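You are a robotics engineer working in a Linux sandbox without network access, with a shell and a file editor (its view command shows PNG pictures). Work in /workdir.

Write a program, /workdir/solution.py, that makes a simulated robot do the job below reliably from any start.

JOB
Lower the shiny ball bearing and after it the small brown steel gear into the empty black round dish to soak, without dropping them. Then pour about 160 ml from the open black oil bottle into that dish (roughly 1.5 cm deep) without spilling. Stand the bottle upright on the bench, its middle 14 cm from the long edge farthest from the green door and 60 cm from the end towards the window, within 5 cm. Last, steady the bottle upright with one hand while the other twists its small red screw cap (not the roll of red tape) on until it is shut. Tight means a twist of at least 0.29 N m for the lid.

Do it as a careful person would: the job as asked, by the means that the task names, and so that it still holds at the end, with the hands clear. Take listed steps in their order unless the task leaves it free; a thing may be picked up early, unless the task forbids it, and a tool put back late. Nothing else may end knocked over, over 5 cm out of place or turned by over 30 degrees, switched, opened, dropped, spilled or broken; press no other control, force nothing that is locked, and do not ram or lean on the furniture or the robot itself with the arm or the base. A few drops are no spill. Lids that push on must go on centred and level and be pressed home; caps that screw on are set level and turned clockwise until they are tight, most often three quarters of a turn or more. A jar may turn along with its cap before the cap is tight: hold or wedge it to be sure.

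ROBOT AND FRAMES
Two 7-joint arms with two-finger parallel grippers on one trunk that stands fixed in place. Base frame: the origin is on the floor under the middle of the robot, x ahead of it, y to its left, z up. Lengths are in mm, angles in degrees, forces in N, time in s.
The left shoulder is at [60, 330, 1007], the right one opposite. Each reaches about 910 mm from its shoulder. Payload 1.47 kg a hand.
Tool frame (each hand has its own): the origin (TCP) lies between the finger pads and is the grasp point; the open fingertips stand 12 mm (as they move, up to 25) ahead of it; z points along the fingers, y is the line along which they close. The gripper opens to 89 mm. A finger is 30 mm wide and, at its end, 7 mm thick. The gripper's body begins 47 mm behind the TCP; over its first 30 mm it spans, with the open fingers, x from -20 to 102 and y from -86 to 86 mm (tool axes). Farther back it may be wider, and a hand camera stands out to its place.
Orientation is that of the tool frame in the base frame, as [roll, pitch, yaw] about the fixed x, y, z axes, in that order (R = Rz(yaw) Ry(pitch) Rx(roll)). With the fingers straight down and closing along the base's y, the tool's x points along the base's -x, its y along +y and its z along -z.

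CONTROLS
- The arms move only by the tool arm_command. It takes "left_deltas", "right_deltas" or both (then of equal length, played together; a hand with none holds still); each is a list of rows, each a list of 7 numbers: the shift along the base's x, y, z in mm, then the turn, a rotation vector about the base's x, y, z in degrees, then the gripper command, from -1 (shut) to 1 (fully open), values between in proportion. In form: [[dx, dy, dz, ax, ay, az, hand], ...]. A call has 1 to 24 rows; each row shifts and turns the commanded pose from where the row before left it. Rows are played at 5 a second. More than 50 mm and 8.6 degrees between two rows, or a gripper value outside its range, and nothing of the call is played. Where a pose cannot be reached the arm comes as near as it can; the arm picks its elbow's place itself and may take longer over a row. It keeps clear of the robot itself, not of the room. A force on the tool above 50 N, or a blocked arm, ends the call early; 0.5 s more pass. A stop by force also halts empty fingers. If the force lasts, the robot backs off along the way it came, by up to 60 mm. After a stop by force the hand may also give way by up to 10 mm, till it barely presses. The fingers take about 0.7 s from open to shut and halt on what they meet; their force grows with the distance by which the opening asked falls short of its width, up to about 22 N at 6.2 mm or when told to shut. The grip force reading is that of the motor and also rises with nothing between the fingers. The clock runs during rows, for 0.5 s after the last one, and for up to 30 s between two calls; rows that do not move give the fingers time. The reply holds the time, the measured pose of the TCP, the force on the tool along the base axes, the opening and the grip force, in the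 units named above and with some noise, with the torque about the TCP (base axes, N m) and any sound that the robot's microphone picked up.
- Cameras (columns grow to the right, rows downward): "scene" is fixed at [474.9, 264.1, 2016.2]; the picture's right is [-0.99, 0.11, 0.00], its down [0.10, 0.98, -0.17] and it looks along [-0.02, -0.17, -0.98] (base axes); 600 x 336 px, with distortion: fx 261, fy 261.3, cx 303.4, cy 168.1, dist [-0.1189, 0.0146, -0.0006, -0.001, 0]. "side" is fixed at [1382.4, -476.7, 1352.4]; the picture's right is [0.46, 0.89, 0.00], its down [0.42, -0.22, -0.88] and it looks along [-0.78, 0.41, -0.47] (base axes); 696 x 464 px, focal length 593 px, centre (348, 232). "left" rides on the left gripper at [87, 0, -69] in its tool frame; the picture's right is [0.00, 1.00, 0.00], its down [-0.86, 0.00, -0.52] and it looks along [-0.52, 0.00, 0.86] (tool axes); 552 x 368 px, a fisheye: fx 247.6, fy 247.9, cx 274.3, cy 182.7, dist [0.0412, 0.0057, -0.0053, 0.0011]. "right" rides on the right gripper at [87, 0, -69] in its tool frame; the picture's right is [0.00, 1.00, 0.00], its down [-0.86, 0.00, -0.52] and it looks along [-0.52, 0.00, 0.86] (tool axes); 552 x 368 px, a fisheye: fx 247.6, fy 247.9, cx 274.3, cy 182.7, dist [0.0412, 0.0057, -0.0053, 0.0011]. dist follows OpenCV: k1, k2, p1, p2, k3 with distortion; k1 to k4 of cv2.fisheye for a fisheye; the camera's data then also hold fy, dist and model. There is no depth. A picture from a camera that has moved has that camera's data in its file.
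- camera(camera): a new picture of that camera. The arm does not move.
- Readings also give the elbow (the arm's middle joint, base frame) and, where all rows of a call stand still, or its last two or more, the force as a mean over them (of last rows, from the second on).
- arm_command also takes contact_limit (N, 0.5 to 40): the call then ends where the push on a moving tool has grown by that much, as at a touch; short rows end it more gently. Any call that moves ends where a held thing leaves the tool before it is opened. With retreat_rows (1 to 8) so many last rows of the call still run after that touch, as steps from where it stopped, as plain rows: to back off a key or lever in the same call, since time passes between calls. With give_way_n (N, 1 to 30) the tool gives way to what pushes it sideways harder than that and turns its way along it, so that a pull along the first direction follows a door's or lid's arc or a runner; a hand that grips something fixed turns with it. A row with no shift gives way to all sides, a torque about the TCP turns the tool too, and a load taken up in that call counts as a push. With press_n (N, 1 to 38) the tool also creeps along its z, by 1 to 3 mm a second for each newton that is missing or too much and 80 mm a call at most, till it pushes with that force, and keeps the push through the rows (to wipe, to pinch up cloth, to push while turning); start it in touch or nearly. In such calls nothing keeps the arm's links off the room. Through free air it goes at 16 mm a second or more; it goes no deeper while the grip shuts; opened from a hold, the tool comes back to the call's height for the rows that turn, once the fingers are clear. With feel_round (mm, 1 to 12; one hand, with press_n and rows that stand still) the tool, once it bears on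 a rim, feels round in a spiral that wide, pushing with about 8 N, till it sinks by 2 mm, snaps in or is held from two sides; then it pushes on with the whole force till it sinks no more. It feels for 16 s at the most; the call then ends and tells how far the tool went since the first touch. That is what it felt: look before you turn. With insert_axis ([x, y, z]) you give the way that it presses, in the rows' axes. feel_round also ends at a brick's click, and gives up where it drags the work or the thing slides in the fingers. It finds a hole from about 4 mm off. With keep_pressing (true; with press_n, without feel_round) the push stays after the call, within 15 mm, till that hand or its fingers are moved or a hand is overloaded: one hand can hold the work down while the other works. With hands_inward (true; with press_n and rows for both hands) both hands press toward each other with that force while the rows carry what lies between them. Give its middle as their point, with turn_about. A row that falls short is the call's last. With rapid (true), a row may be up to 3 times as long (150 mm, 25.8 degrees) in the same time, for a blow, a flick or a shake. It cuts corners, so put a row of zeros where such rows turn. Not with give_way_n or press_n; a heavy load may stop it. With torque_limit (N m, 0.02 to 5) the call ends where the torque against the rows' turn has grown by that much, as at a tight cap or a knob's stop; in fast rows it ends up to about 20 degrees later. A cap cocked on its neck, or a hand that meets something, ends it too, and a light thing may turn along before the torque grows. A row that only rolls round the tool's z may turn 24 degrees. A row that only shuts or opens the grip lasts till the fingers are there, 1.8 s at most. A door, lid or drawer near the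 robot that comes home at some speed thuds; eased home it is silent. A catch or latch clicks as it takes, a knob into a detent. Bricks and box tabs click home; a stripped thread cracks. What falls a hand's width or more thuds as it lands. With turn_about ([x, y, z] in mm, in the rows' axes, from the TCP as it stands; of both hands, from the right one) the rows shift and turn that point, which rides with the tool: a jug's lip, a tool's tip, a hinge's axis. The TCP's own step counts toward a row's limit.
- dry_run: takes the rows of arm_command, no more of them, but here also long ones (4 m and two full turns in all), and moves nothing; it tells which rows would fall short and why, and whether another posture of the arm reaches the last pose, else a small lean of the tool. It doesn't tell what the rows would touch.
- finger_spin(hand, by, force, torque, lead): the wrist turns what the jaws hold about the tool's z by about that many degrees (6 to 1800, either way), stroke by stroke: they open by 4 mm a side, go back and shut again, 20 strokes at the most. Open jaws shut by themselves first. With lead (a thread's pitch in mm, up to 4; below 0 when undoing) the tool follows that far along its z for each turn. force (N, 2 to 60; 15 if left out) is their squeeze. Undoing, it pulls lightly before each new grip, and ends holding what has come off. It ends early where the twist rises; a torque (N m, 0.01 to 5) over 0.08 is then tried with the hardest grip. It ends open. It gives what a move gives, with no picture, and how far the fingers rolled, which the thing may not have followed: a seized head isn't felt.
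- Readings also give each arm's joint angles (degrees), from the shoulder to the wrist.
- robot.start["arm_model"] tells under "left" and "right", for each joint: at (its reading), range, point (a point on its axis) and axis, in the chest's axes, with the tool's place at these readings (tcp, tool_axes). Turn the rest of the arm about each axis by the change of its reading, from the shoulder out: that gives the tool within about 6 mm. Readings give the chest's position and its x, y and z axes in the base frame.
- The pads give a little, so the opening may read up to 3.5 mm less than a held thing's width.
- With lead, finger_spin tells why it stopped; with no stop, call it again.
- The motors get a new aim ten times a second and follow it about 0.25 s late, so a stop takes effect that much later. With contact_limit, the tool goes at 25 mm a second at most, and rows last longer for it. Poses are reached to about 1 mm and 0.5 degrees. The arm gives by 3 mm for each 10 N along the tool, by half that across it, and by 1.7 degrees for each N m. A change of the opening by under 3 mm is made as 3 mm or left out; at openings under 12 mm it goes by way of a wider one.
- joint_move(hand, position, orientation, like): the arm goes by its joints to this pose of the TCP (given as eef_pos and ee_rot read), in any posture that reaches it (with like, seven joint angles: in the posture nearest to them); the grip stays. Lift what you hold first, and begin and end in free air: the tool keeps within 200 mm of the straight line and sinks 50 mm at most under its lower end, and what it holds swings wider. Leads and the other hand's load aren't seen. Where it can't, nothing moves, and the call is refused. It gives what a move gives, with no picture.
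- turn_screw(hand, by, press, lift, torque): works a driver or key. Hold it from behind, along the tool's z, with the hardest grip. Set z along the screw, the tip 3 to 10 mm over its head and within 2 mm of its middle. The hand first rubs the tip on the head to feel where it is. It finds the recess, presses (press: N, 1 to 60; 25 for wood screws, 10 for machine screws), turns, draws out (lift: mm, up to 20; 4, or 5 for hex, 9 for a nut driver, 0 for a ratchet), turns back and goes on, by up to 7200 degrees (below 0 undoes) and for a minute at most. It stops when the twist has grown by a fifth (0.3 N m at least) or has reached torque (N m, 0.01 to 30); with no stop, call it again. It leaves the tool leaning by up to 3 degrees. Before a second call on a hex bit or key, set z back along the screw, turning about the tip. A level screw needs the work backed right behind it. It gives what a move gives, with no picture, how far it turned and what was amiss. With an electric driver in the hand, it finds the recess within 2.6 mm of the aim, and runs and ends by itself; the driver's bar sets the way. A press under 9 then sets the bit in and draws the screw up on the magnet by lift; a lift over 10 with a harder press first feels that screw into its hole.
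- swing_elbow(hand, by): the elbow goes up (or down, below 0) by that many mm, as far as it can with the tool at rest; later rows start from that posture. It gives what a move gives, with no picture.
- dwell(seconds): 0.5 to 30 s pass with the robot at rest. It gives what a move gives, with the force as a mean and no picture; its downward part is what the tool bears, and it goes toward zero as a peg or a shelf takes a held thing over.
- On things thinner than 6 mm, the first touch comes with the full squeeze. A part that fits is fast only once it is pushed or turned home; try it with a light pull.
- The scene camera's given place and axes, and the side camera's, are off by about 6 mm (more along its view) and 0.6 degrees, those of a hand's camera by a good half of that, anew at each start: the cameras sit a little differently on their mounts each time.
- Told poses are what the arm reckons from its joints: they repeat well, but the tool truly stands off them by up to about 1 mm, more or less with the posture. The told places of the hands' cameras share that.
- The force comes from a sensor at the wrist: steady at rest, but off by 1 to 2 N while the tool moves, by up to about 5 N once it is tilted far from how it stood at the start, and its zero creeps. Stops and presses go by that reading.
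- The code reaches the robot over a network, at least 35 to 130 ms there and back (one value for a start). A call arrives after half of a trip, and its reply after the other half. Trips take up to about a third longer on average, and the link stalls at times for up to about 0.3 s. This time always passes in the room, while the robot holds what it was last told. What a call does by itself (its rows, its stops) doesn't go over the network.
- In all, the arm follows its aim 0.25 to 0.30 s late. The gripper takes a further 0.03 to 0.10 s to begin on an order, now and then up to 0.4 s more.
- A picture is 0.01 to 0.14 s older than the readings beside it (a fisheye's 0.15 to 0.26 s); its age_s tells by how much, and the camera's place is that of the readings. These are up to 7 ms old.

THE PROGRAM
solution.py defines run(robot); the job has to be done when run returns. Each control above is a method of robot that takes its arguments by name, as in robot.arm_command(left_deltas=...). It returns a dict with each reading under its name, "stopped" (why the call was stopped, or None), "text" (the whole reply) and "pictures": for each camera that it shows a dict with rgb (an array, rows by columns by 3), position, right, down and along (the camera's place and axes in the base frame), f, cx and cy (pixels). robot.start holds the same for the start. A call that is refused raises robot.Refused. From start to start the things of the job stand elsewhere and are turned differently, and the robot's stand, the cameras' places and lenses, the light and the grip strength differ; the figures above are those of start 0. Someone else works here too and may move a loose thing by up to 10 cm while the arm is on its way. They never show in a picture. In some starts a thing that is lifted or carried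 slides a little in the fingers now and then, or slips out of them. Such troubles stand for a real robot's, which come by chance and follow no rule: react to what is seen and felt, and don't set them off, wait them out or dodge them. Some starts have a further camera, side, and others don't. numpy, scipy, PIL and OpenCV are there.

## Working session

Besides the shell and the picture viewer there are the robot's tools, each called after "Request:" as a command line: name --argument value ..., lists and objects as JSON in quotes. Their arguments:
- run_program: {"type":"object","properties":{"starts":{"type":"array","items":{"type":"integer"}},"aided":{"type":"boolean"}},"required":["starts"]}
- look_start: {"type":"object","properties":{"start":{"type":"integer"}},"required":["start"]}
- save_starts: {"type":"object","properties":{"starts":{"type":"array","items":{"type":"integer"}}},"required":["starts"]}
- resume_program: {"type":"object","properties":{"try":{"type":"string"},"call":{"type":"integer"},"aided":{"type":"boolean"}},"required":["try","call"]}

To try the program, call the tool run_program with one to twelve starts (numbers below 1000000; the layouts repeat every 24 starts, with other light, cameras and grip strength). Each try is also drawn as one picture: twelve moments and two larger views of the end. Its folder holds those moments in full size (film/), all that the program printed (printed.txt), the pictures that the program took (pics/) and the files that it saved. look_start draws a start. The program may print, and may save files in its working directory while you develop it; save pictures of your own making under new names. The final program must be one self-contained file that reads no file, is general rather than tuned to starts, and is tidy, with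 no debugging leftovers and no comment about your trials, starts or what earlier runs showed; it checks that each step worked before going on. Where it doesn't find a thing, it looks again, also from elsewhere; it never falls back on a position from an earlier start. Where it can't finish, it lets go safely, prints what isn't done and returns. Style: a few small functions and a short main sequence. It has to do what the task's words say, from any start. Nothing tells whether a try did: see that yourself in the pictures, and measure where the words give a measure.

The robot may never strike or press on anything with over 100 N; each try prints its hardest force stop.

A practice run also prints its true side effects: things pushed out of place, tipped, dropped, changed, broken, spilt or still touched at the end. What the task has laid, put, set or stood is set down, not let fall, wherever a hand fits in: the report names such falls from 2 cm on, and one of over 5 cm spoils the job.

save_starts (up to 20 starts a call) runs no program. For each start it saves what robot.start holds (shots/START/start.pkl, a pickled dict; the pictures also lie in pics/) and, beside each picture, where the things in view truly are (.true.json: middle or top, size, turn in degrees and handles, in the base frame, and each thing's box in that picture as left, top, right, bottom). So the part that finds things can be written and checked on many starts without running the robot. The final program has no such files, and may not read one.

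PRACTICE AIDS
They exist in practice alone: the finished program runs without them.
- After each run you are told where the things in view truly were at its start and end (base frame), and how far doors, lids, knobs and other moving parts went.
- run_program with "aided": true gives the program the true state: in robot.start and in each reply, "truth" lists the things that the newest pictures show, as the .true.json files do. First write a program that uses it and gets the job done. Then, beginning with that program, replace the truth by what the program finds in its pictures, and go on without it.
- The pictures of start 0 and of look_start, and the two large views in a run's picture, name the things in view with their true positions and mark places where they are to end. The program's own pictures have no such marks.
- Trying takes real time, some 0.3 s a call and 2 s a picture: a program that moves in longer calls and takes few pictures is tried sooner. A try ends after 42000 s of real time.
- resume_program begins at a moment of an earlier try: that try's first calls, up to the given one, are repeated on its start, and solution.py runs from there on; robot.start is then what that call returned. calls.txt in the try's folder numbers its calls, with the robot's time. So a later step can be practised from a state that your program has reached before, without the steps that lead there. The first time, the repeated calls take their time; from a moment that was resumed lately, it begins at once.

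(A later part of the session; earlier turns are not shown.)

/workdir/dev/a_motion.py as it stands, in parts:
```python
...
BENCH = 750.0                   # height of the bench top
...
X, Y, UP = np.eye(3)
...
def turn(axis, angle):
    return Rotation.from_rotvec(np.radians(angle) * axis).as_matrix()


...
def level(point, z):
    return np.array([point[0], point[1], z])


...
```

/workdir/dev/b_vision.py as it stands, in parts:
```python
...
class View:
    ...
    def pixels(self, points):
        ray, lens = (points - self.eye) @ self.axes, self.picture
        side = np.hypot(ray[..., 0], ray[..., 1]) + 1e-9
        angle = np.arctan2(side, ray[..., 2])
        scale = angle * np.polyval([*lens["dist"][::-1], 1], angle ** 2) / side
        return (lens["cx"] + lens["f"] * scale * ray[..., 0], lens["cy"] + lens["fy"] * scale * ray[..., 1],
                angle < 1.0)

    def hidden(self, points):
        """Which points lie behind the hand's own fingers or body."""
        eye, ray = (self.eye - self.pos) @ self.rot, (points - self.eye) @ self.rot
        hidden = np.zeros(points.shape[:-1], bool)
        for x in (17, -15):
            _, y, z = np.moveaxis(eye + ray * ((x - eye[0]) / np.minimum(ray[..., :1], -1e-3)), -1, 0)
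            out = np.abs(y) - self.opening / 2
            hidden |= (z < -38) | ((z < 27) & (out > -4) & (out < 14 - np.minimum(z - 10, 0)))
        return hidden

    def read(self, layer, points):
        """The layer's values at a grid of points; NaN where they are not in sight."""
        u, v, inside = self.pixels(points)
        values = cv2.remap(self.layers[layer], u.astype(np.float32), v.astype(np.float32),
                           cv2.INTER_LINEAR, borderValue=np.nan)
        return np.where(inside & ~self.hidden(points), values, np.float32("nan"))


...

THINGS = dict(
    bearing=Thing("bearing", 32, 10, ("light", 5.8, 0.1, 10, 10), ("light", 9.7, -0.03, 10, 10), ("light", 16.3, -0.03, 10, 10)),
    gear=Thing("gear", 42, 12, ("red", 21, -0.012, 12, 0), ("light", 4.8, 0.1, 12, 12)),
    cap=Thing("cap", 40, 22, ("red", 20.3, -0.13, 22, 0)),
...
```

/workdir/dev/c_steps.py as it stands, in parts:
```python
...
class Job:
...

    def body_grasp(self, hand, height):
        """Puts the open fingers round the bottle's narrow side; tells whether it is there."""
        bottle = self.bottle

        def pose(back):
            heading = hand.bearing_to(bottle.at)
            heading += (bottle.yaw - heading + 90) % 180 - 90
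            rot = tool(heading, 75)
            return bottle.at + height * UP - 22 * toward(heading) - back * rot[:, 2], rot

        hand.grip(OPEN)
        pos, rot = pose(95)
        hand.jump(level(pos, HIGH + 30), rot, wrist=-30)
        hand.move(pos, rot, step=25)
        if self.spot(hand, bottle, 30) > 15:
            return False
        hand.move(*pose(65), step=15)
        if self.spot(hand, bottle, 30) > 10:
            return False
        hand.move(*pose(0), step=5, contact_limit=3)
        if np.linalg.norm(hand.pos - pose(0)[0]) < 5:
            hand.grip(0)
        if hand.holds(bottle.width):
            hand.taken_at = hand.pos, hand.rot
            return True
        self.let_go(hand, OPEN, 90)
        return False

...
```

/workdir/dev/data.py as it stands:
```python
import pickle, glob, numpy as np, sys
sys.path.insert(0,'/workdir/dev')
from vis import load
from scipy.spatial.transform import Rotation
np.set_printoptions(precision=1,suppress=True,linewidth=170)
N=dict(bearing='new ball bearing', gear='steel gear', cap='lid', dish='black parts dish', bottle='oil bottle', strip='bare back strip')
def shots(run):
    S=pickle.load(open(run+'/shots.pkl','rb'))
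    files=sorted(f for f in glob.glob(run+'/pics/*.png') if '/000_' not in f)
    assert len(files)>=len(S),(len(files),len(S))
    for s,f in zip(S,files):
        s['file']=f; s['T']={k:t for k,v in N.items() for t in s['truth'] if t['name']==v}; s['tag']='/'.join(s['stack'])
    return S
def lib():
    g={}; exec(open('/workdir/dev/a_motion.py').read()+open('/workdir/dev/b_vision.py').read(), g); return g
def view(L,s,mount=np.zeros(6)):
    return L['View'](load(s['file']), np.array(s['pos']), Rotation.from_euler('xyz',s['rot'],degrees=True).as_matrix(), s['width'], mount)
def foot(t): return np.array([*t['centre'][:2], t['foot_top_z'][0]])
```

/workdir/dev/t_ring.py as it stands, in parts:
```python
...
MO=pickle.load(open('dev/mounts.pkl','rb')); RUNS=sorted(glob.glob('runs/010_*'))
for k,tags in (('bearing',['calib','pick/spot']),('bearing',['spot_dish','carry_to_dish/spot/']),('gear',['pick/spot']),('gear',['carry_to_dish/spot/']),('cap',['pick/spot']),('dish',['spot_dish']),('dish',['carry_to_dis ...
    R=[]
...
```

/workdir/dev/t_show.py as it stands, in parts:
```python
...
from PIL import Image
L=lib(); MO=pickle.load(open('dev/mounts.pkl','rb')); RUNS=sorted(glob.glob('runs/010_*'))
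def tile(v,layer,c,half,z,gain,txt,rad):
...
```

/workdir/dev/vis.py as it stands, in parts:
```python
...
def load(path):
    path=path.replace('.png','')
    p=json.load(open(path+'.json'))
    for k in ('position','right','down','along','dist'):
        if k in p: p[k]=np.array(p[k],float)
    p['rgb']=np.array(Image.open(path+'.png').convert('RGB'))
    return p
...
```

View /workdir/pics/m4.png

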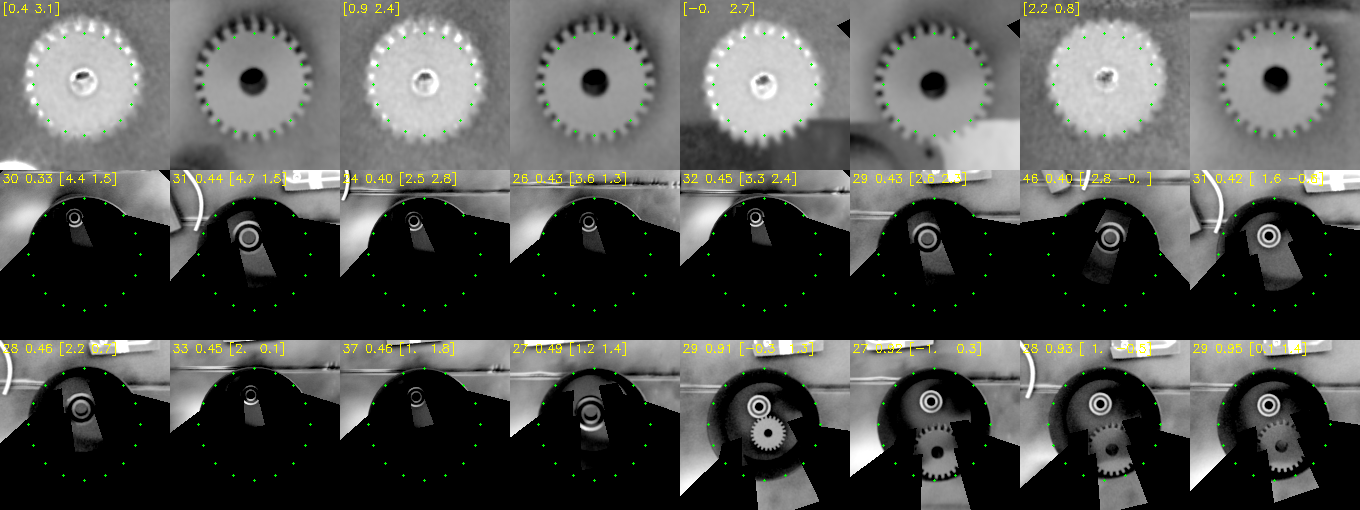

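```bash
cd /workdir; python - <<'EOF'
s=open('dev/b_vision.py').read()
s=s.replace("hidden |= (z < -38) | ((z < 27) & (out > -4) & (out < 14 - np.minimum(z - 10, 0)))",
"hidden |= (z < 26) & (out < np.clip(16 - 0.6 * z, 12, 42)) & ((out > -3) | (z < -38))")
s=s.replace('("red", 21, -0.012, 12, 0)','("red", 23.5, -0.012, 12, 0)')
s=s.replace('THINGS = dict(','''def bottle_surface():
    """Points on the upright bottle, its long side along x, and the outward normals there."""
    height, half_length, half_width, squareness = np.array([np.interp(
        np.linspace(0, len(BOTTLE_SHAPE) - 1, 61), range(len(BOTTLE_SHAPE)), column)
        for column in np.transpose(BOTTLE_SHAPE)])[..., None]
    angle = np.linspace(0, 2 * np.pi, 72, endpoint=False)
    cos, sin = np.cos(angle), np.sin(angle)
    size = (np.abs(cos) ** squareness + np.abs(sin) ** squareness) ** (-1 / squareness)
    points = np.dstack([size * cos * half_length, size * sin * half_width, height + 0 * angle])
    normals = np.cross(np.roll(points, -1, 1) - np.roll(points, 1, 1), np.gradient(points, axis=0))
    return points.reshape(-1, 3), (normals / np.linalg.norm(normals, axis=2, keepdims=True)).reshape(-1, 3)

BOTTLE_SHAPE = ((0, 52, 23, 4), (0.5, 56, 27, 4), (5, 58, 29, 4), (40, 58, 29, 4), (80, 58, 29, 4), (120, 58, 29, 4), (155, 58, 29, 4), (170, 48, 27, 3), (185, 30, 22, 2.5), (200, 17, 17, 2), (221, 16.5, 16.5, 2), (223, 16, 16, 2), (223.1, 14, 14, 2))
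BOTTLE, BOTTLE_NORMALS = bottle_surface()


def outline_score(views, pose):
    """How well the dark bottle's outline shows, up to 1, if it stood at (x, y, yaw)."""
    rot = turn(UP, pose[2])
    points, normals = level(pose, BENCH) + BOTTLE @ rot.T, BOTTLE_NORMALS @ rot.T
    total = count = 0
    for view in views:
        rays = points - view.eye
        distance = np.linalg.norm(rays, axis=1, keepdims=True)
        weight = 1 - np.abs((rays / distance * normals).sum(axis=1)) / 0.15
        edge = weight > 0
        across = normals[edge] * (1.5 + distance[edge] / 90)
        inside, outside = view.read("light", points[edge] + np.array([-across, across]))
        total += np.nansum(weight[edge] * np.tanh((outside - inside) / 0.4))
        count += max(weight[edge][np.isfinite(outside - inside)].sum(), 0.4 * weight[edge].sum())
    return total / count


THINGS = dict(''')
open('dev/b_vision.py','w').write(s)
EOF
cat > dev/t_shape.py <<'EOF'
import sys,os,warnings; sys.path.insert(0,'dev'); warnings.simplefilter('ignore')
from data import *
import cv2
from PIL import Image
L=lib(); MO=pickle.load(open('dev/mounts.pkl','rb')); RUNS=sorted(glob.glob('runs/010_*'))
T=[]
for run,sel in (('runs/010_start27',[0,1,3,6]),('runs/010_start28',[4,5,6,7]),('runs/010_start33',['take_bottle/body_grasp','body_grasp/spot','shift_bottle/spot','seat_cap/spot'])):
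    S=shots(run)
    for i in sel:
        s=S[i] if isinstance(i,int) else [x for x in S if i in x['tag']][0:2][-1] if any(i in x['tag'] for x in S) else [x for x in S if 'body_grasp' in x['tag']][0]
        if 'bottle' not in s['T']: continue
        v=view(L,s,MO.get((run,s['cam']),np.zeros(6))); t=s['T']['bottle']; R=L['turn'](L['UP'],t['yaw']); P=foot(t)+L['BOTTLE']@R.T; Nn=L['BOTTLE_NORMALS']@R.T
        r=P-v.eye; e=np.abs((r*Nn).sum(1))/np.linalg.norm(r,axis=1)<.06; u,w,_=v.pixels(P[e])
        im=(255*np.clip(v.picture['rgb']/160.,0,1)**.55).astype(np.uint8)
        h=max(np.ptp(u),np.ptp(w))/2+12; cu,cw=(u.max()+u.min())/2,(w.max()+w.min())/2; k=170/h
        im=cv2.warpAffine(im,np.array([[k,0,170-k*cu],[0,k,170-k*cw]]),(340,340),flags=cv2.INTER_CUBIC)
        for a,b in zip(u,w): cv2.circle(im,(int(round(170+k*(a-cu))),int(round(170+k*(b-cw)))),0,(0,255,0),-1)
        cv2.putText(im,f"{s['cam']} {L['outline_score']([v],np.r_[foot(t)[:2],t['yaw']]):.2f}",(2,12),0,.45,(255,255,0)); T.append(im)
T+=[T[0]*0]*(12-len(T))
Image.fromarray(np.vstack([np.hstack(T[i:i+4]) for i in range(0,12,4)])).save('pics/m5.png')
EOF
python dev/t_shape.py
```

```text
(no output)
```

View /workdir/pics/m5.png

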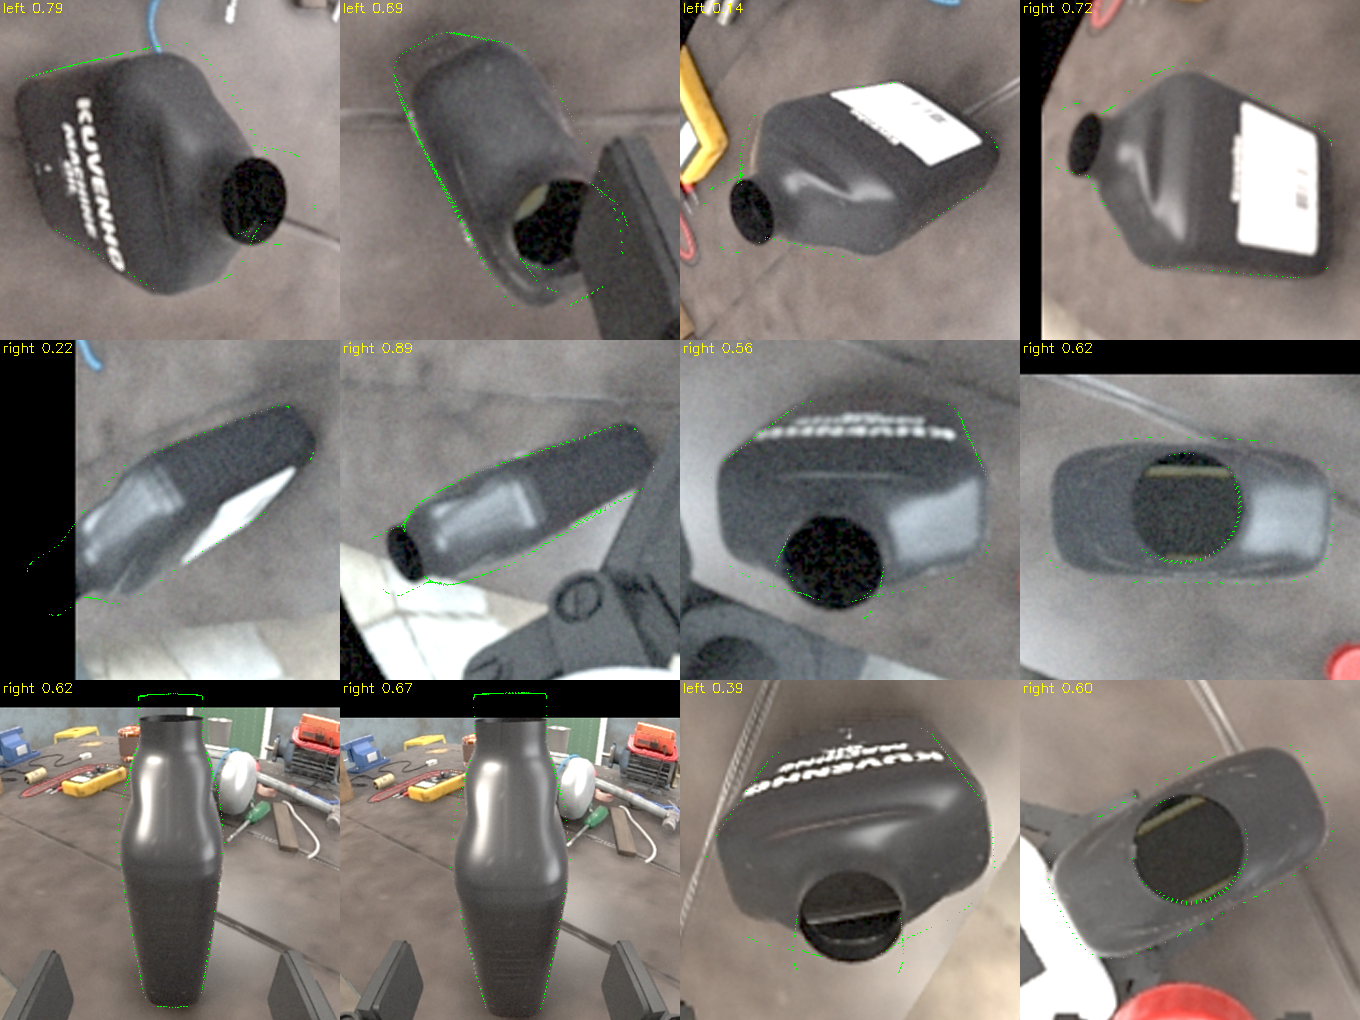

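```bash
cd /workdir && ls -la . dev runs && cat dev/a_motion.py
```

```text
.:
total 64
drwxr-xr-x  7 agent agent  4096 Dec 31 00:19 .
drwxr-xr-x 22 root  root   4096 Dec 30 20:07 ..
drwxr-xr-x  2 agent agent  4096 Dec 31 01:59 dev
drwxr-xr-x  2 agent agent  4096 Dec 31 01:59 pics
drwxr-xr-x 26 agent agent  4096 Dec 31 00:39 runs
drwxr-xr-x 26 agent agent  4096 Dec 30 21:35 shots
-rw-r--r--  1 agent agent 32027 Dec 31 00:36 solution.py
drwxr-xr-x  3 agent agent  4096 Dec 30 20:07 start0
-rw-r--r--  1 agent agent   439 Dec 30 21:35 tab.py

dev:
total 116
drwxr-xr-x 2 agent agent  4096 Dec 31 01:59 .
drwxr-xr-x 7 agent agent  4096 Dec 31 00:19 ..
-rw-r--r-- 1 agent agent  6630 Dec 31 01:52 a_motion.py
-rw-r--r-- 1 agent agent  1934 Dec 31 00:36 b_aided.py
-rw-r--r-- 1 agent agent  7983 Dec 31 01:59 b_vision.py
-rw-r--r-- 1 agent agent  2967 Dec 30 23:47 base.py
-rw-r--r-- 1 agent agent 21525 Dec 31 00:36 c_steps.py
-rw-r--r-- 1 agent agent  1051 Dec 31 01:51 data.py
-rw-r--r-- 1 agent agent  1939 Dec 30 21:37 e1.py
-rw-r--r-- 1 agent agent  3058 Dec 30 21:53 e2.py
-rw-r--r-- 1 agent agent  3473 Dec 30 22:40 e3.py
-rw-r--r-- 1 agent agent  6442 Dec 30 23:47 e4.py
-rw-r--r-- 1 agent agent   891 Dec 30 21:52 kin.py
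-rw-r--r-- 1 agent agent   577 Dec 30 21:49 mont.py
-rw-r--r-- 1 agent agent  1429 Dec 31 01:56 mounts.pkl
-rw-r--r-- 1 agent agent   725 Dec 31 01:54 t_cal.py
-rw-r--r-- 1 agent agent  2141 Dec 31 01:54 t_ring.py
-rw-r--r-- 1 agent agent  1549 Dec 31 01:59 t_shape.py
-rw-r--r-- 1 agent agent  1557 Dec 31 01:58 t_show.py
-rw-r--r-- 1 agent agent  1364 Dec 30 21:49 vis.py
-rw-r--r-- 1 agent agent  2103 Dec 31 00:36 z_log.py

runs:
total 104
drwxr-xr-x 26 agent agent 4096 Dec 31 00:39 .
drwxr-xr-x  7 agent agent 4096 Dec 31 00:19 ..
drwxr-xr-x  4 agent agent 4096 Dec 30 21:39 003_start0
drwxr-xr-x  4 agent agent 4096 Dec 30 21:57 004_start10
drwxr-xr-x  4 agent agent 4096 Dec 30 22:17 005_start6
drwxr-xr-x  4 agent agent 4096 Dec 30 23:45 006_start6
drwxr-xr-x  4 agent agent 4096 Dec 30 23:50 007_start1
drwxr-xr-x  4 agent agent 4096 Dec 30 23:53 007_start14
drwxr-xr-x  4 agent agent 4096 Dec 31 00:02 007_start17
drwxr-xr-x  4 agent agent 4096 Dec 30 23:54 007_start4
drwxr-xr-x  4 agent agent 4096 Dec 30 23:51 007_start7
drwxr-xr-x  4 agent agent 4096 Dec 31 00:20 008_start0
drwxr-xr-x  4 agent agent 4096 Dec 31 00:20 008_start14
drwxr-xr-x  4 agent agent 4096 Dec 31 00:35 009_start14
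drwxr-xr-x  4 agent agent 4096 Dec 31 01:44 010_start24
drwxr-xr-x  4 agent agent 4096 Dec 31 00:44 010_start25
drwxr-xr-x  4 agent agent 4096 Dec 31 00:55 010_start26
drwxr-xr-x  4 agent agent 4096 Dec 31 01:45 010_start27
drwxr-xr-x  4 agent agent 4096 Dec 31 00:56 010_start28
drwxr-xr-x  4 agent agent 4096 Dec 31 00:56 010_start29
drwxr-xr-x  4 agent agent 4096 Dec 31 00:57 010_start30
drwxr-xr-x  4 agent agent 4096 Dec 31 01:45 010_start31
drwxr-xr-x  4 agent agent 4096 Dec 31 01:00 010_start32
drwxr-xr-x  4 agent agent 4096 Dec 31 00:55 010_start33
drwxr-xr-x  4 agent agent 4096 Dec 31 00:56 010_start37
drwxr-xr-x  4 agent agent 4096 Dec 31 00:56 010_start46
"""Soak a bearing and a gear in oil, then stand the oil bottle in its place and cap it.

Lengths are in mm, angles in degrees, forces in N. A thing's place is the middle of its foot.
"""
import cv2
import numpy as np
from scipy.optimize import least_squares, minimize
from scipy.spatial.transform import Rotation

BENCH = 750.0                   # height of the bench top
HIGH = 1030.0                   # a hand this high passes over everything on the bench
DISH_FLOOR = 4.0
GOAL = (140.0, 600.0)           # the bottle's place, from the near edge and from the window end
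OIL = 1.56                      # weight of 160 ml
OPEN = 88.8
X, Y, UP = np.eye(3)


class Trouble(Exception):
    """A step that cannot be finished."""


class Thing:
    """A thing of the job: its size, its looks and where it was last seen.

    A ring is a round edge: the layer it shows in, its height, its radius, and the sign of the
    layer's change across it, going outward.
    """

    def __init__(self, name, width, height, *rings):
        self.name, self.width, self.height, self.rings = name, width, height, rings
        self.at, self.yaw = None, 0.0


# ---------------------------------------------------------------- geometry

def turn(axis, angle):
    return Rotation.from_rotvec(np.radians(angle) * axis).as_matrix()


def toward(heading):
    return turn(UP, heading) @ X


def gap(a, b):
    """Distance seen from above."""
    return np.linalg.norm((a - b)[..., :2], axis=-1)


def level(point, z):
    return np.array([point[0], point[1], z])


def tool(heading, lean, roll=0.0):
    """Fingers down, leaning out toward the heading, with the camera on the far side."""
    return turn(UP, heading) @ turn(Y, -lean) @ turn(X, 180) @ turn(UP, roll)


def pinch(thing, foot, heading, lean):
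    """The pose that holds a round thing with the fingers' lowest corner just above its foot."""
    rot, tilt = tool(heading, lean), np.radians(max(lean, 1))
    ahead = np.clip(0.4 * thing.height / np.tan(2 * tilt), 0, 15 - thing.height / 2 * np.sin(tilt))
    tip = np.interp(thing.width, [32, 42], [24.8, 23.7])
    return foot + 1.5 * UP - ahead * toward(heading) - tip * rot[:, 2] + 15 * rot[:, 0], rot


# ---------------------------------------------------------------- the hands

class Hand:
    """One arm with its gripper and camera."""

    def __init__(self, robot, name):
        self.robot, self.name, self.reply = robot, name, robot.start
        self.side = 1 if name == "left" else -1
        self.shoulder = np.array([60.0, 330.0 * self.side, 1007.0])
        self.opening = OPEN
        self.mount = None           # how far the camera sits off its told place and axes
        self.taken_at = None        # the pose at which the held thing stood on the bench

    def read(self, what):
        return np.array(self.reply[f"{self.name}_{what}"], float)

    @property
    def pos(self):
        return self.read("eef_pos")

    @property
    def rot(self):
        return Rotation.from_euler("xyz", self.read("ee_rot"), degrees=True).as_matrix()

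    def call(self, control, **args):
        self.reply = getattr(self.robot, control)(**args)
        return self.reply["stopped"]

    def bearing_to(self, point):
        return np.degrees(np.arctan2(point[1] - self.shoulder[1], point[0] - self.shoulder[0]))

    def reaches(self, pos, rot, spare=3.0):
        wrist = pos - 247 * rot[:, 2] - self.shoulder
        along = wrist @ rot[:, 2]
        return np.hypot(along, np.linalg.norm(wrist - along * rot[:, 2]) - 76) < 649 - spare

    def rows(self, rows, **options):
        grip = 2 * self.opening / OPEN - 1
        deltas = [[*map(float, row), float(grip)] for row in rows]
        return self.call("arm_command", **{f"{self.name}_deltas": deltas}, **options)

    def follow(self, poses, step=35.0, spin=7.0, **options):
        """Goes through the poses in straight lines; returns why it was stopped, if it was."""
        rows, pos, rot = [], self.pos, self.rot
        for new_pos, new_rot in poses:
            row = np.r_[new_pos - pos, Rotation.from_matrix(new_rot @ rot.T).as_rotvec(degrees=True)]
            count = int(max(np.linalg.norm(row[:3]) / step, np.linalg.norm(row[3:]) / spin)) + 1
            rows += [row / count] * count
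            pos, rot = new_pos, new_rot
        for first in range(0, len(rows), 24):
            if stopped := self.rows(rows[first:first + 24], **options):
                return stopped
        return None

    def move(self, pos, rot=None, **options):
        return self.follow([(pos, self.rot if rot is None else rot)], **options)

    def within_reach(self, pos, rot):
        """The pose, drawn in toward the shoulder as far as the arm needs."""
        for _ in range(60):
            if self.reaches(pos, rot):
                break
            pos = pos - 5 * toward(self.bearing_to(pos))
        return pos, rot

    def travel(self, pos, rot):
        """Goes to a pose over the top of everything, unless it is close by."""
        way = [(pos, rot)]
        if gap(self.pos, pos) > 40:
            way = [self.within_reach(level(p, max(p[2], HIGH)), r)
                   for p, r in ((self.pos, self.rot), (pos, rot))] + way
        return self.follow(way)

    def jump(self, pos, rot, wrist=50):
        """Goes by the joints into the posture with the elbow up."""
        like = [float(-self.side * self.bearing_to(pos)), 20, 0, 90, 0, wrist, 0]
        angles = Rotation.from_matrix(rot).as_euler("xyz", degrees=True)
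        self.call("joint_move", hand=self.name, position=pos.tolist(), orientation=angles.tolist(), like=like)

    def park(self):
        """Gets out of the other hand's way."""
        if self.pos[2] < HIGH:
            self.move(*self.within_reach(level(self.pos, HIGH + 30), self.rot))
        self.jump(np.array([560.0, 470.0 * self.side, 1080.0]), tool(15 * self.side, 5))

    def touch(self, pos, force=3.0):
        """Creeps to a point till something resists; returns how far it stayed off."""
        self.move(pos, step=2.5, contact_limit=force)
        return np.linalg.norm(pos - self.pos)

    def grip(self, opening):
        self.opening = min(opening, OPEN)
        self.rows([np.zeros(6)])

    def holds(self, width):
        return self.opening == 0 and abs(self.read("width") - width + 1) < 4

    def lift_force(self):
        """The upward force on the tool at rest."""
        self.call("dwell", seconds=0.5)
        return self.read("mean force")[2]

    def look(self):
        self.call("dwell", seconds=0.5)
        return View(self.robot.camera(camera=self.name)["pictures"][self.name], self.mount)
```

```bash
cd /workdir && cat dev/c_steps.py
```

```text
# ---------------------------------------------------------------- the job

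class Job:
    def __init__(self, robot):
        self.left, self.right = Hand(robot, "left"), Hand(robot, "right")
        self.bearing, self.gear = Thing("bearing", 32, 10), Thing("gear", 42, 12)
        self.cap, self.dish = Thing("cap", 40, 22), Thing("dish", 130, 46)
        self.bottle, self.neck = Thing("bottle", 57, 223), Thing("neck", 33, 20)
        self.corner = self.axes = None

    def other(self, hand):
        return self.left if hand is self.right else self.right

    def on_bench(self, from_edge, from_end):
        return self.corner + self.axes @ (from_edge, from_end, 0)

    def survey(self, *things):
        """Looks the bench over with both hands and notes where the things are."""
        for shift in (0, 40, -40):
            views = []
            for hand in (self.left, self.right):
                hand.park()
            for hand in (self.left, self.right):
                for x, y, lean in ((610, 400, 5), (730, 330, 31), (690, 60, 28), (570, 90, 5)):
                    pos = np.array([x - abs(shift) / 2, (y + shift) * hand.side, HIGH + 20])
                    hand.move(pos, tool(hand.bearing_to(pos), lean))
                    views.append(hand.look())
                hand.park()
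            if self.corner is None:
                self.corner, self.axes = find_bench(views)
            missing = [t.name for t in things if self.corner is None or not self.find(t, views)]
            if not missing:
                return
        raise Trouble("could not find the " + ", the ".join(missing))

    def find(self, thing, views, near=None, reach=130):
        return aided_find(self, thing, views, near, reach)

    def spot(self, hand, thing, reach=130):
        """Takes a fresh look at a thing; returns how far it is from where it was thought to be."""
        before = thing.at
        return gap(thing.at, before) if self.find(thing, [hand.look()], before, reach) else np.inf

    def calibrate(self, hand, thing):
        """Finds how the camera sits on its mount from views of one thing at several rolls."""
        heading, views = hand.bearing_to(thing.at), []
        for height, roll in ((150, 0), (150, 55), (80, 55), (80, -55), (150, -55)):
            rot = tool(heading, 20, roll)
            hand.travel(*hand.within_reach(thing.at - height * rot[:, 2], rot))
            views.append(hand.look())
        hand.mount = np.zeros(6)

    def free_place(self, wish, radius, fits=lambda place: True):
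        """The place on the bare strip nearest to a wish that has room for a thing."""
        places = [self.on_bench(a, b) for a in range(80, 201, 15) for b in range(300, 1051, 15)]
        for place in sorted(places, key=lambda p: gap(p, wish)):
            others = (self.bearing, self.gear, self.cap, self.dish)
            if all(gap(place, t.at) > radius + t.width / 2 for t in others) and fits(place):
                return place
        raise Trouble("no free place on the bench")

    # ------------------------------------------------------------ small things

    def make_room(self, hand, *targets):
        """Sets the bottle aside if it stands where the arm has to go."""
        ends = [t + 30 * toward(hand.bearing_to(t)) for t in targets]
        sweep = np.concatenate([np.linspace(hand.shoulder, end, 60)
                                for end in np.linspace(ends[0], ends[-1], 15)])

        def clearance(place, yaw):
            offset = np.abs((sweep - place) @ turn(UP, yaw))[:, :2] - (58, 29)
            return np.linalg.norm(np.maximum(offset, 0), axis=1).min()

        if clearance(self.bottle.at, self.bottle.yaw) > 95:
            return False
        aside = self.free_place(self.bottle.at, 110, lambda place: clearance(place, 0) > 160)
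        self.shift_bottle(aside, 0)
        return True

    def least_lean(self, hand, thing, *feet):
        """The smallest lean at which a hand can hold a thing at all these places, if any."""
        for lean in range(10, 51, 2):
            poses = [pinch(thing, foot, hand.bearing_to(foot), lean) for foot in feet]
            if all(hand.reaches(pos + rise * UP, rot) for pos, rot in poses for rise in (0, 20)):
                return lean
        return None

    def pick(self, hand, thing, lean):
        """Takes a small thing off the bench; tells whether it is held."""
        self.other(hand).park()
        hand.grip(thing.width + 22)
        if hand.mount is None:
            self.calibrate(hand, thing)
        pos, rot = pinch(thing, thing.at, hand.bearing_to(thing.at), lean)
        hand.travel(*hand.within_reach(pos + 50 * UP, rot))
        if self.spot(hand, thing) > 20:
            return False
        pos, rot = pinch(thing, thing.at, hand.bearing_to(thing.at), lean)
        hand.follow([(pos + (thing.height + 5) * UP, rot)], step=15)
        if hand.touch(pos) < 3:
            hand.grip(0)
        if hand.holds(thing.width):
            hand.taken_at = hand.pos, hand.rot
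            hand.move(*hand.within_reach(hand.pos + 60 * UP, rot), step=15)
        if not hand.holds(thing.width):
            self.let_go(hand, thing.width + 22)
        return hand.holds(thing.width)

    def let_go(self, hand, opening, back=20):
        hand.grip(opening)
        hand.taken_at = None
        hand.move(hand.pos - back * hand.rot[:, 2], step=12)
        hand.move(*hand.within_reach(hand.pos + 55 * UP, hand.rot), step=15)

    def put(self, hand, thing, foot, lean):
        """Lowers the held thing till it bears; tells whether that was at the height expected."""
        pos, rot = pinch(thing, foot, hand.bearing_to(foot), lean)
        hand.move(*hand.within_reach(level(pos, hand.pos[2]), rot), step=20)
        hand.move(pos + 20 * UP, rot, step=5, contact_limit=3)
        return hand.touch(pos - 4 * UP, 2.5) < 8 and gap(hand.pos, pos) < 4

    def place_in_dish(self, hand, part):
        """The bearing goes to the far side, the gear beside it on the near side."""
        out, centre = toward(hand.bearing_to(self.dish.at)), self.dish.at + DISH_FLOOR * UP
        if part is self.bearing:
            return centre + 22 * out
        away = centre - self.bearing.at - 10 * out
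        return level(self.bearing.at + 40 * away / gap(away, 0), centre[2])

    def carry_to_dish(self, hand, part, lean):
        """Sets the held part on the dish's floor; tells whether it was seen lying there."""
        for _ in range(4):
            foot = self.place_in_dish(hand, part)
            pos, rot = pinch(part, foot, hand.bearing_to(foot), lean)
            if not hand.reaches(pos, rot, 0):
                break
            hand.move(*hand.within_reach(pos + 58 * UP, rot), step=25)
            if not hand.holds(part.width):
                break
            moved = self.spot_dish(hand, part)
            if moved == np.inf:
                break
            if moved > 12:
                continue
            foot = self.place_in_dish(hand, part)
            if self.put(hand, part, foot, lean) and self.spot(hand, self.dish) < 8:
                self.let_go(hand, part.width + 7)
                part.at = foot
                return self.spot(hand, part, 40) < 25
            hand.move(*hand.within_reach(level(hand.pos, pos[2] + 58), rot), step=15)
        self.put_back(hand)
        return False

    def spot_dish(self, hand, part):
        """Looks at the dish and at the bearing, if that lies in it; returns how far they moved."""
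        before, views = self.dish.at, [hand.look()]
        if not self.find(self.dish, views, before):
            return np.inf
        if part is self.gear:
            self.bearing.at = self.bearing.at + self.dish.at - before
            self.find(self.bearing, views, self.bearing.at, 40)
        return gap(self.dish.at, before)

    def put_back(self, hand):
        """Sets whatever the hand still holds down where it stood."""
        if hand.taken_at and hand.read("width") > 20:
            pos, rot = hand.taken_at
            over = level(pos, max(hand.pos[2], pos[2] + 60))
            hand.follow([hand.within_reach(over, rot), (pos + 15 * UP, rot)], step=20)
            hand.touch(pos - 4 * UP)
        self.let_go(hand, hand.read("width") + 25, 90 if hand.rot[2, 2] > -0.5 else 20)

    def lower_part(self, part):
        for _ in range(6):
            leans = {h: self.least_lean(h, part, part.at, self.place_in_dish(h, part))
                     for h in (self.right, self.left)}
            hand = next((h for h in leans if leans[h]), None)
            if hand is None:
                self.hand_over(part)
            elif self.make_room(hand, part.at, self.dish.at):
                continue
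            elif self.pick(hand, part, leans[hand]) and self.carry_to_dish(hand, part, leans[hand]):
                return
            else:
                self.survey(self.dish, self.bottle, part)
                if gap(part.at, self.dish.at) < 50:
                    return
        raise Trouble(f"the {part.name} could not be brought into the dish")

    def hand_over(self, part):
        """Moves a part to where both hands reach it."""
        hand = min((self.left, self.right), key=lambda h: gap(h.shoulder, part.at))
        place = self.free_place(level(self.on_bench(90, 0) * X, BENCH), 60,
                                lambda p: gap(p, self.bottle.at) > 180)
        lean = self.least_lean(hand, part, part.at, place)
        if lean is None or gap(place, part.at) < 100:
            raise Trouble("the dish or the " + part.name + " is out of reach")
        self.make_room(hand, part.at, place)
        if self.pick(hand, part, lean):
            self.put(hand, part, place, lean)
            self.let_go(hand, part.width + 12)
            part.at = place
        else:
            self.survey(part)

    # ------------------------------------------------------------ the bottle

    def neck_grasp(self, place, yaw):
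        """The hand, heading, lean and turn that take the bottle to a place by its neck."""
        neck = (self.bottle.height - self.neck.height) * UP
        spin = (yaw - self.bottle.yaw + 90) % 180 - 90
        for lean in range(0, 41, 4):
            for hand in (self.left, self.right):
                heading = hand.bearing_to(self.bottle.at)
                for heading in (heading - (heading + spin - hand.bearing_to(place)) / 2, heading):
                    ends = (self.bottle.at, heading), (place, heading + spin)
                    if all(hand.reaches(*pinch(self.neck, p + neck + 45 * UP, h, lean)) for p, h in ends):
                        if hand is self.left or lean > 20:
                            return hand, heading, lean, spin
        raise Trouble("the bottle is out of reach")

    def shift_bottle(self, place, yaw):
        """Carries the bottle by its neck to a place and stands it there."""
        bottle, neck = self.bottle, (self.bottle.height - self.neck.height) * UP
        for _ in range(5):
            hand, heading, lean, spin = self.neck_grasp(place, yaw)
            self.other(hand).park()
            hand.grip(72)
            hand.travel(*pinch(self.neck, bottle.at + neck + 45 * UP, heading, lean))
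            moved = self.spot(hand, bottle)
            if moved == np.inf:
                self.survey(bottle)
            if moved > 15:
                continue
            spin += (yaw - bottle.yaw - spin + 90) % 180 - 90
            pos, rot = pinch(self.neck, bottle.at + neck, heading, lean)
            hand.move(pos + 28 * UP, rot, step=12)
            if hand.touch(pos) < 4:
                hand.grip(0)
            if hand.holds(self.neck.width):
                hand.taken_at = pos, rot
                lift = self.lift_over(bottle.at, place) * UP
                end, end_rot = pinch(self.neck, place + neck, heading + spin, lean)
                way = [hand.within_reach(pos + lift, rot), hand.within_reach(end + lift, end_rot)]
                hand.follow(way + [(end + 14 * UP, end_rot)], step=14, spin=4)
            if hand.holds(self.neck.width):
                hand.touch(end - 4 * UP, 4)
                self.let_go(hand, 72, 5)
                bottle.at, bottle.yaw = place, yaw
                if self.spot(hand, bottle) < 15:
                    return
            else:
                self.let_go(hand, 72, 5)
            self.survey(bottle)
        raise Trouble("the bottle could not be moved")

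    def lift_over(self, start, end):
        """How high the bottle has to be lifted to pass the things on its way."""
        way = np.linspace(start, end, 40)
        return 16 + max([0] + [t.height for t in (self.bearing, self.gear, self.cap, self.dish)
                               if gap(way, t.at).min() < 80 + t.width / 2])

    def body_grasp(self, hand, height):
        """Puts the open fingers round the bottle's narrow side; tells whether it is there."""
        bottle = self.bottle

        def pose(back):
            heading = hand.bearing_to(bottle.at)
            heading += (bottle.yaw - heading + 90) % 180 - 90
            rot = tool(heading, 75)
            return bottle.at + height * UP - 22 * toward(heading) - back * rot[:, 2], rot

        hand.grip(OPEN)
        pos, rot = pose(95)
        hand.jump(level(pos, HIGH + 30), rot, wrist=-30)
        hand.move(pos, rot, step=25)
        if self.spot(hand, bottle, 30) > 15:
            return False
        hand.move(*pose(65), step=15)
        if self.spot(hand, bottle, 30) > 10:
            return False
        hand.move(*pose(0), step=5, contact_limit=3)
        if np.linalg.norm(hand.pos - pose(0)[0]) < 5:
            hand.grip(0)
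        if hand.holds(bottle.width):
            hand.taken_at = hand.pos, hand.rot
            return True
        self.let_go(hand, OPEN, 90)
        return False

    def weigh(self, hand):
        """The weight of the held bottle: what the wrist sheds as it lets go just over the bench."""
        pos = hand.pos
        hand.move(pos + 12 * UP, step=4)
        hand.lift_force()
        log('W', hand.pos, hand.read('mean force'))
        hand.move(pos + 3.5 * UP, step=4)
        hand.lift_force()
        log('W', hand.pos, hand.read('mean force'))
        loaded = hand.lift_force()
        log('W', hand.pos, hand.read('mean force'))
        hand.grip(self.bottle.width + 12)
        weight = hand.lift_force() - loaded
        log('W', hand.pos, hand.read('mean force'))
        hand.lift_force()
        log('W', hand.pos, hand.read('mean force'))
        hand.move(pos, step=4)
        hand.grip(0)
        return weight

    def take_bottle(self):
        """Stands the bottle where the right hand can take it for pouring, and takes it."""
        hand, goal = self.right, self.on_bench(*GOAL)
        for _ in range(4):
            place = self.free_place(goal + (-20, 110, 0), 100, lambda p: gap(p, goal) > 90)
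            self.shift_bottle(place, hand.bearing_to(place))
            self.left.park()
            if self.body_grasp(hand, 108):
                return
            self.survey(self.bottle, self.dish)
        raise Trouble("the bottle could not be gripped")

    def carry(self, hand, place, yaw):
        """The hand's pose when the held bottle stands at a place."""
        pos, rot = hand.taken_at
        spin = turn(UP, (yaw - self.bottle.yaw + 90) % 180 - 90)
        return place + spin @ (pos - self.bottle.at), spin @ rot

    def set_down(self, hand, place, yaw):
        pos, rot = self.carry(hand, place, yaw)
        over = level(pos, max(hand.pos[2], pos[2] + self.lift_over(hand.pos, place)))
        hand.follow([(level(hand.pos, over[2]), hand.rot), (over, rot), (pos + 15 * UP, rot)], step=18, spin=5)
        hand.touch(pos - 5 * UP, 4)
        hand.taken_at, self.bottle.at, self.bottle.yaw = (hand.pos, hand.rot), place, yaw

    def pouring_pose(self, tilt):
        """The pose with the bottle's lip over the dish and its body clear of the rim."""
        hand, radial = self.right, self.right.bearing_to(self.dish.at)
        mouth = toward(radial + 85)
        tip = turn(np.cross(UP, mouth), tilt)
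        pos, rot = self.carry(hand, np.zeros(3), radial + 20)
        body = BOTTLE @ (tip @ turn(UP, radial + 20)).T
        lip = tip @ (self.bottle.height * UP + 14 * mouth)
        shift = level(self.dish.at - 15 * mouth - lip, BENCH + self.dish.height + 16 - body[:, 2].min())
        return hand.within_reach(shift + tip @ pos, tip @ rot)

    def tilt_bottle(self, start, end, **options):
        tilts = np.linspace(start, end, int(abs(end - start) / 5) + 2)[1:]
        if self.right.follow([self.pouring_pose(t) for t in tilts], **options):
            raise Trouble("the bottle met something or slipped while it was tilted")

    def watch_dish(self):
        """Checks with the left hand's camera that the dish is under the bottle's mouth."""
        hand = self.left
        for shift in (0, 50, -50):
            pos = level(self.dish.at + (-130 + shift, 230, 0), HIGH + 20)
            aim = self.dish.at - pos
            hand.move(*hand.within_reach(pos, tool(np.degrees(np.arctan2(aim[1], aim[0])), 45)))
            moved = self.spot(hand, self.dish)
            if moved < np.inf:
                return moved
        raise Trouble("the dish is not to be seen")

    def pour(self, amount):
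        hand, ready = self.right, 50
        pos, rot = self.pouring_pose(0)
        hand.follow([(level(hand.pos, pos[2]), hand.rot), (pos, rot)], step=18, spin=5)
        self.tilt_bottle(0, ready, step=18)
        while self.watch_dish() > 8:
            hand.move(*self.pouring_pose(ready), step=15)
        tilt = self.meter(amount, ready)
        self.tilt_bottle(tilt, 0, step=25, spin=8)
        self.left.park()

    def meter(self, amount, tilt):
        return probe_meter(self, amount, tilt)

    def pour_oil(self):
        hand = self.right
        self.take_bottle()
        full = left = self.weigh(hand)
        for _ in range(1):
            self.pour(OIL - (full - left))
            self.set_down(hand, self.bottle.at, self.bottle.yaw)
            left = self.weigh(hand)
            log("WEIGHT", full, left, full - left)

    def stand_bottle(self):
        self.set_down(self.right, self.on_bench(*GOAL), 0)
        self.let_go(self.right, OPEN, 90)
        self.right.park()

    # ------------------------------------------------------------ the cap

    def take_cap(self):
        for _ in range(5):
            self.make_room(self.right, self.cap.at)
            if self.pick(self.right, self.cap, CAP_LEAN):
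                return
            self.survey(self.cap, self.bottle)
        raise Trouble("the cap could not be picked up")

    def steady_bottle(self):
        goal = self.on_bench(*GOAL)
        for _ in range(4):
            if gap(self.bottle.at, goal) > 25 or abs(np.sin(np.radians(self.bottle.yaw))) > 0.3:
                self.shift_bottle(goal, 0)
            if self.body_grasp(self.left, 88):
                return
            self.survey(self.bottle)
        raise Trouble("the bottle could not be steadied")

    def cap_pose(self, height, swing):
        """The pose that holds the cap on the neck's axis, its rim this high over the mouth."""
        foot = level(self.neck.at, BENCH + self.bottle.height + height)
        return pinch(self.cap, foot, self.right.bearing_to(foot) + swing, CAP_LEAN)

    def seat_cap(self):
        hand = self.right
        self.neck.at = self.bottle.at
        pos, rot = self.cap_pose(35, 36)
        hand.travel(pos + 30 * UP - 50 * toward(hand.bearing_to(pos) + 36), rot)
        self.spot(hand, self.neck, 25)
        hand.move(pos - 50 * toward(hand.bearing_to(pos) + 36), rot)
        self.spot(hand, self.neck, 25)
        hand.move(*self.cap_pose(35, 36), step=15)
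        hand.look()
        hand.move(*self.cap_pose(5, 36), step=10)
        short = hand.touch(self.cap_pose(-21, 36)[0], 5)
        log("SEAT short", short)
        if short > 12:
            hand.rows([np.zeros(6)] * 3, press_n=8, feel_round=5, insert_axis=[0, 0, -1])
        hand.look()
        return hand.pos[2] - self.cap_pose(0, 36)[0][2]

    def twist_cap(self):
        hand = self.right
        axis, tight = self.neck.at, 0
        for stroke in range(9):
            start, rot = hand.pos, hand.rot
            arc = [(axis + turn(UP, -a) @ (start - axis) - a / 90 * UP, turn(UP, -a) @ rot) for a in range(3, 73, 3)]
            stopped = hand.follow(arc, torque_limit=0.4)
            log('TWIST', np.degrees(np.arccos((np.trace(hand.rot @ rot.T) - 1) / 2)), stopped)
            if stopped:
                tight += 1
                if tight == 3:
                    break
            hand.grip(self.cap.width + 12)
            hand.move(start - 0.8 * UP * (not stopped), rot)
            hand.grip(0)
        hand.look()

    def cap_bottle(self):
        self.take_cap()
        self.right.park()
        self.steady_bottle()
        self.seat_cap()
        self.twist_cap()
        self.let_go(self.right, 65, 10)
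        self.right.look()
        self.right.park()
        self.let_go(self.left, OPEN, 90)
        self.left.look()
        self.left.park()


CAP_LEAN = 20


def run(robot):
    job = Job(robot)
    try:
        job.survey(job.dish, job.bottle, job.cap, job.bearing, job.gear)
        job.lower_part(job.bearing)
        job.lower_part(job.gear)
        job.pour_oil()
        job.stand_bottle()
        job.cap_bottle()
        print("done")
    except (Trouble, robot.Refused) as trouble:
        print("not done:", trouble)
```

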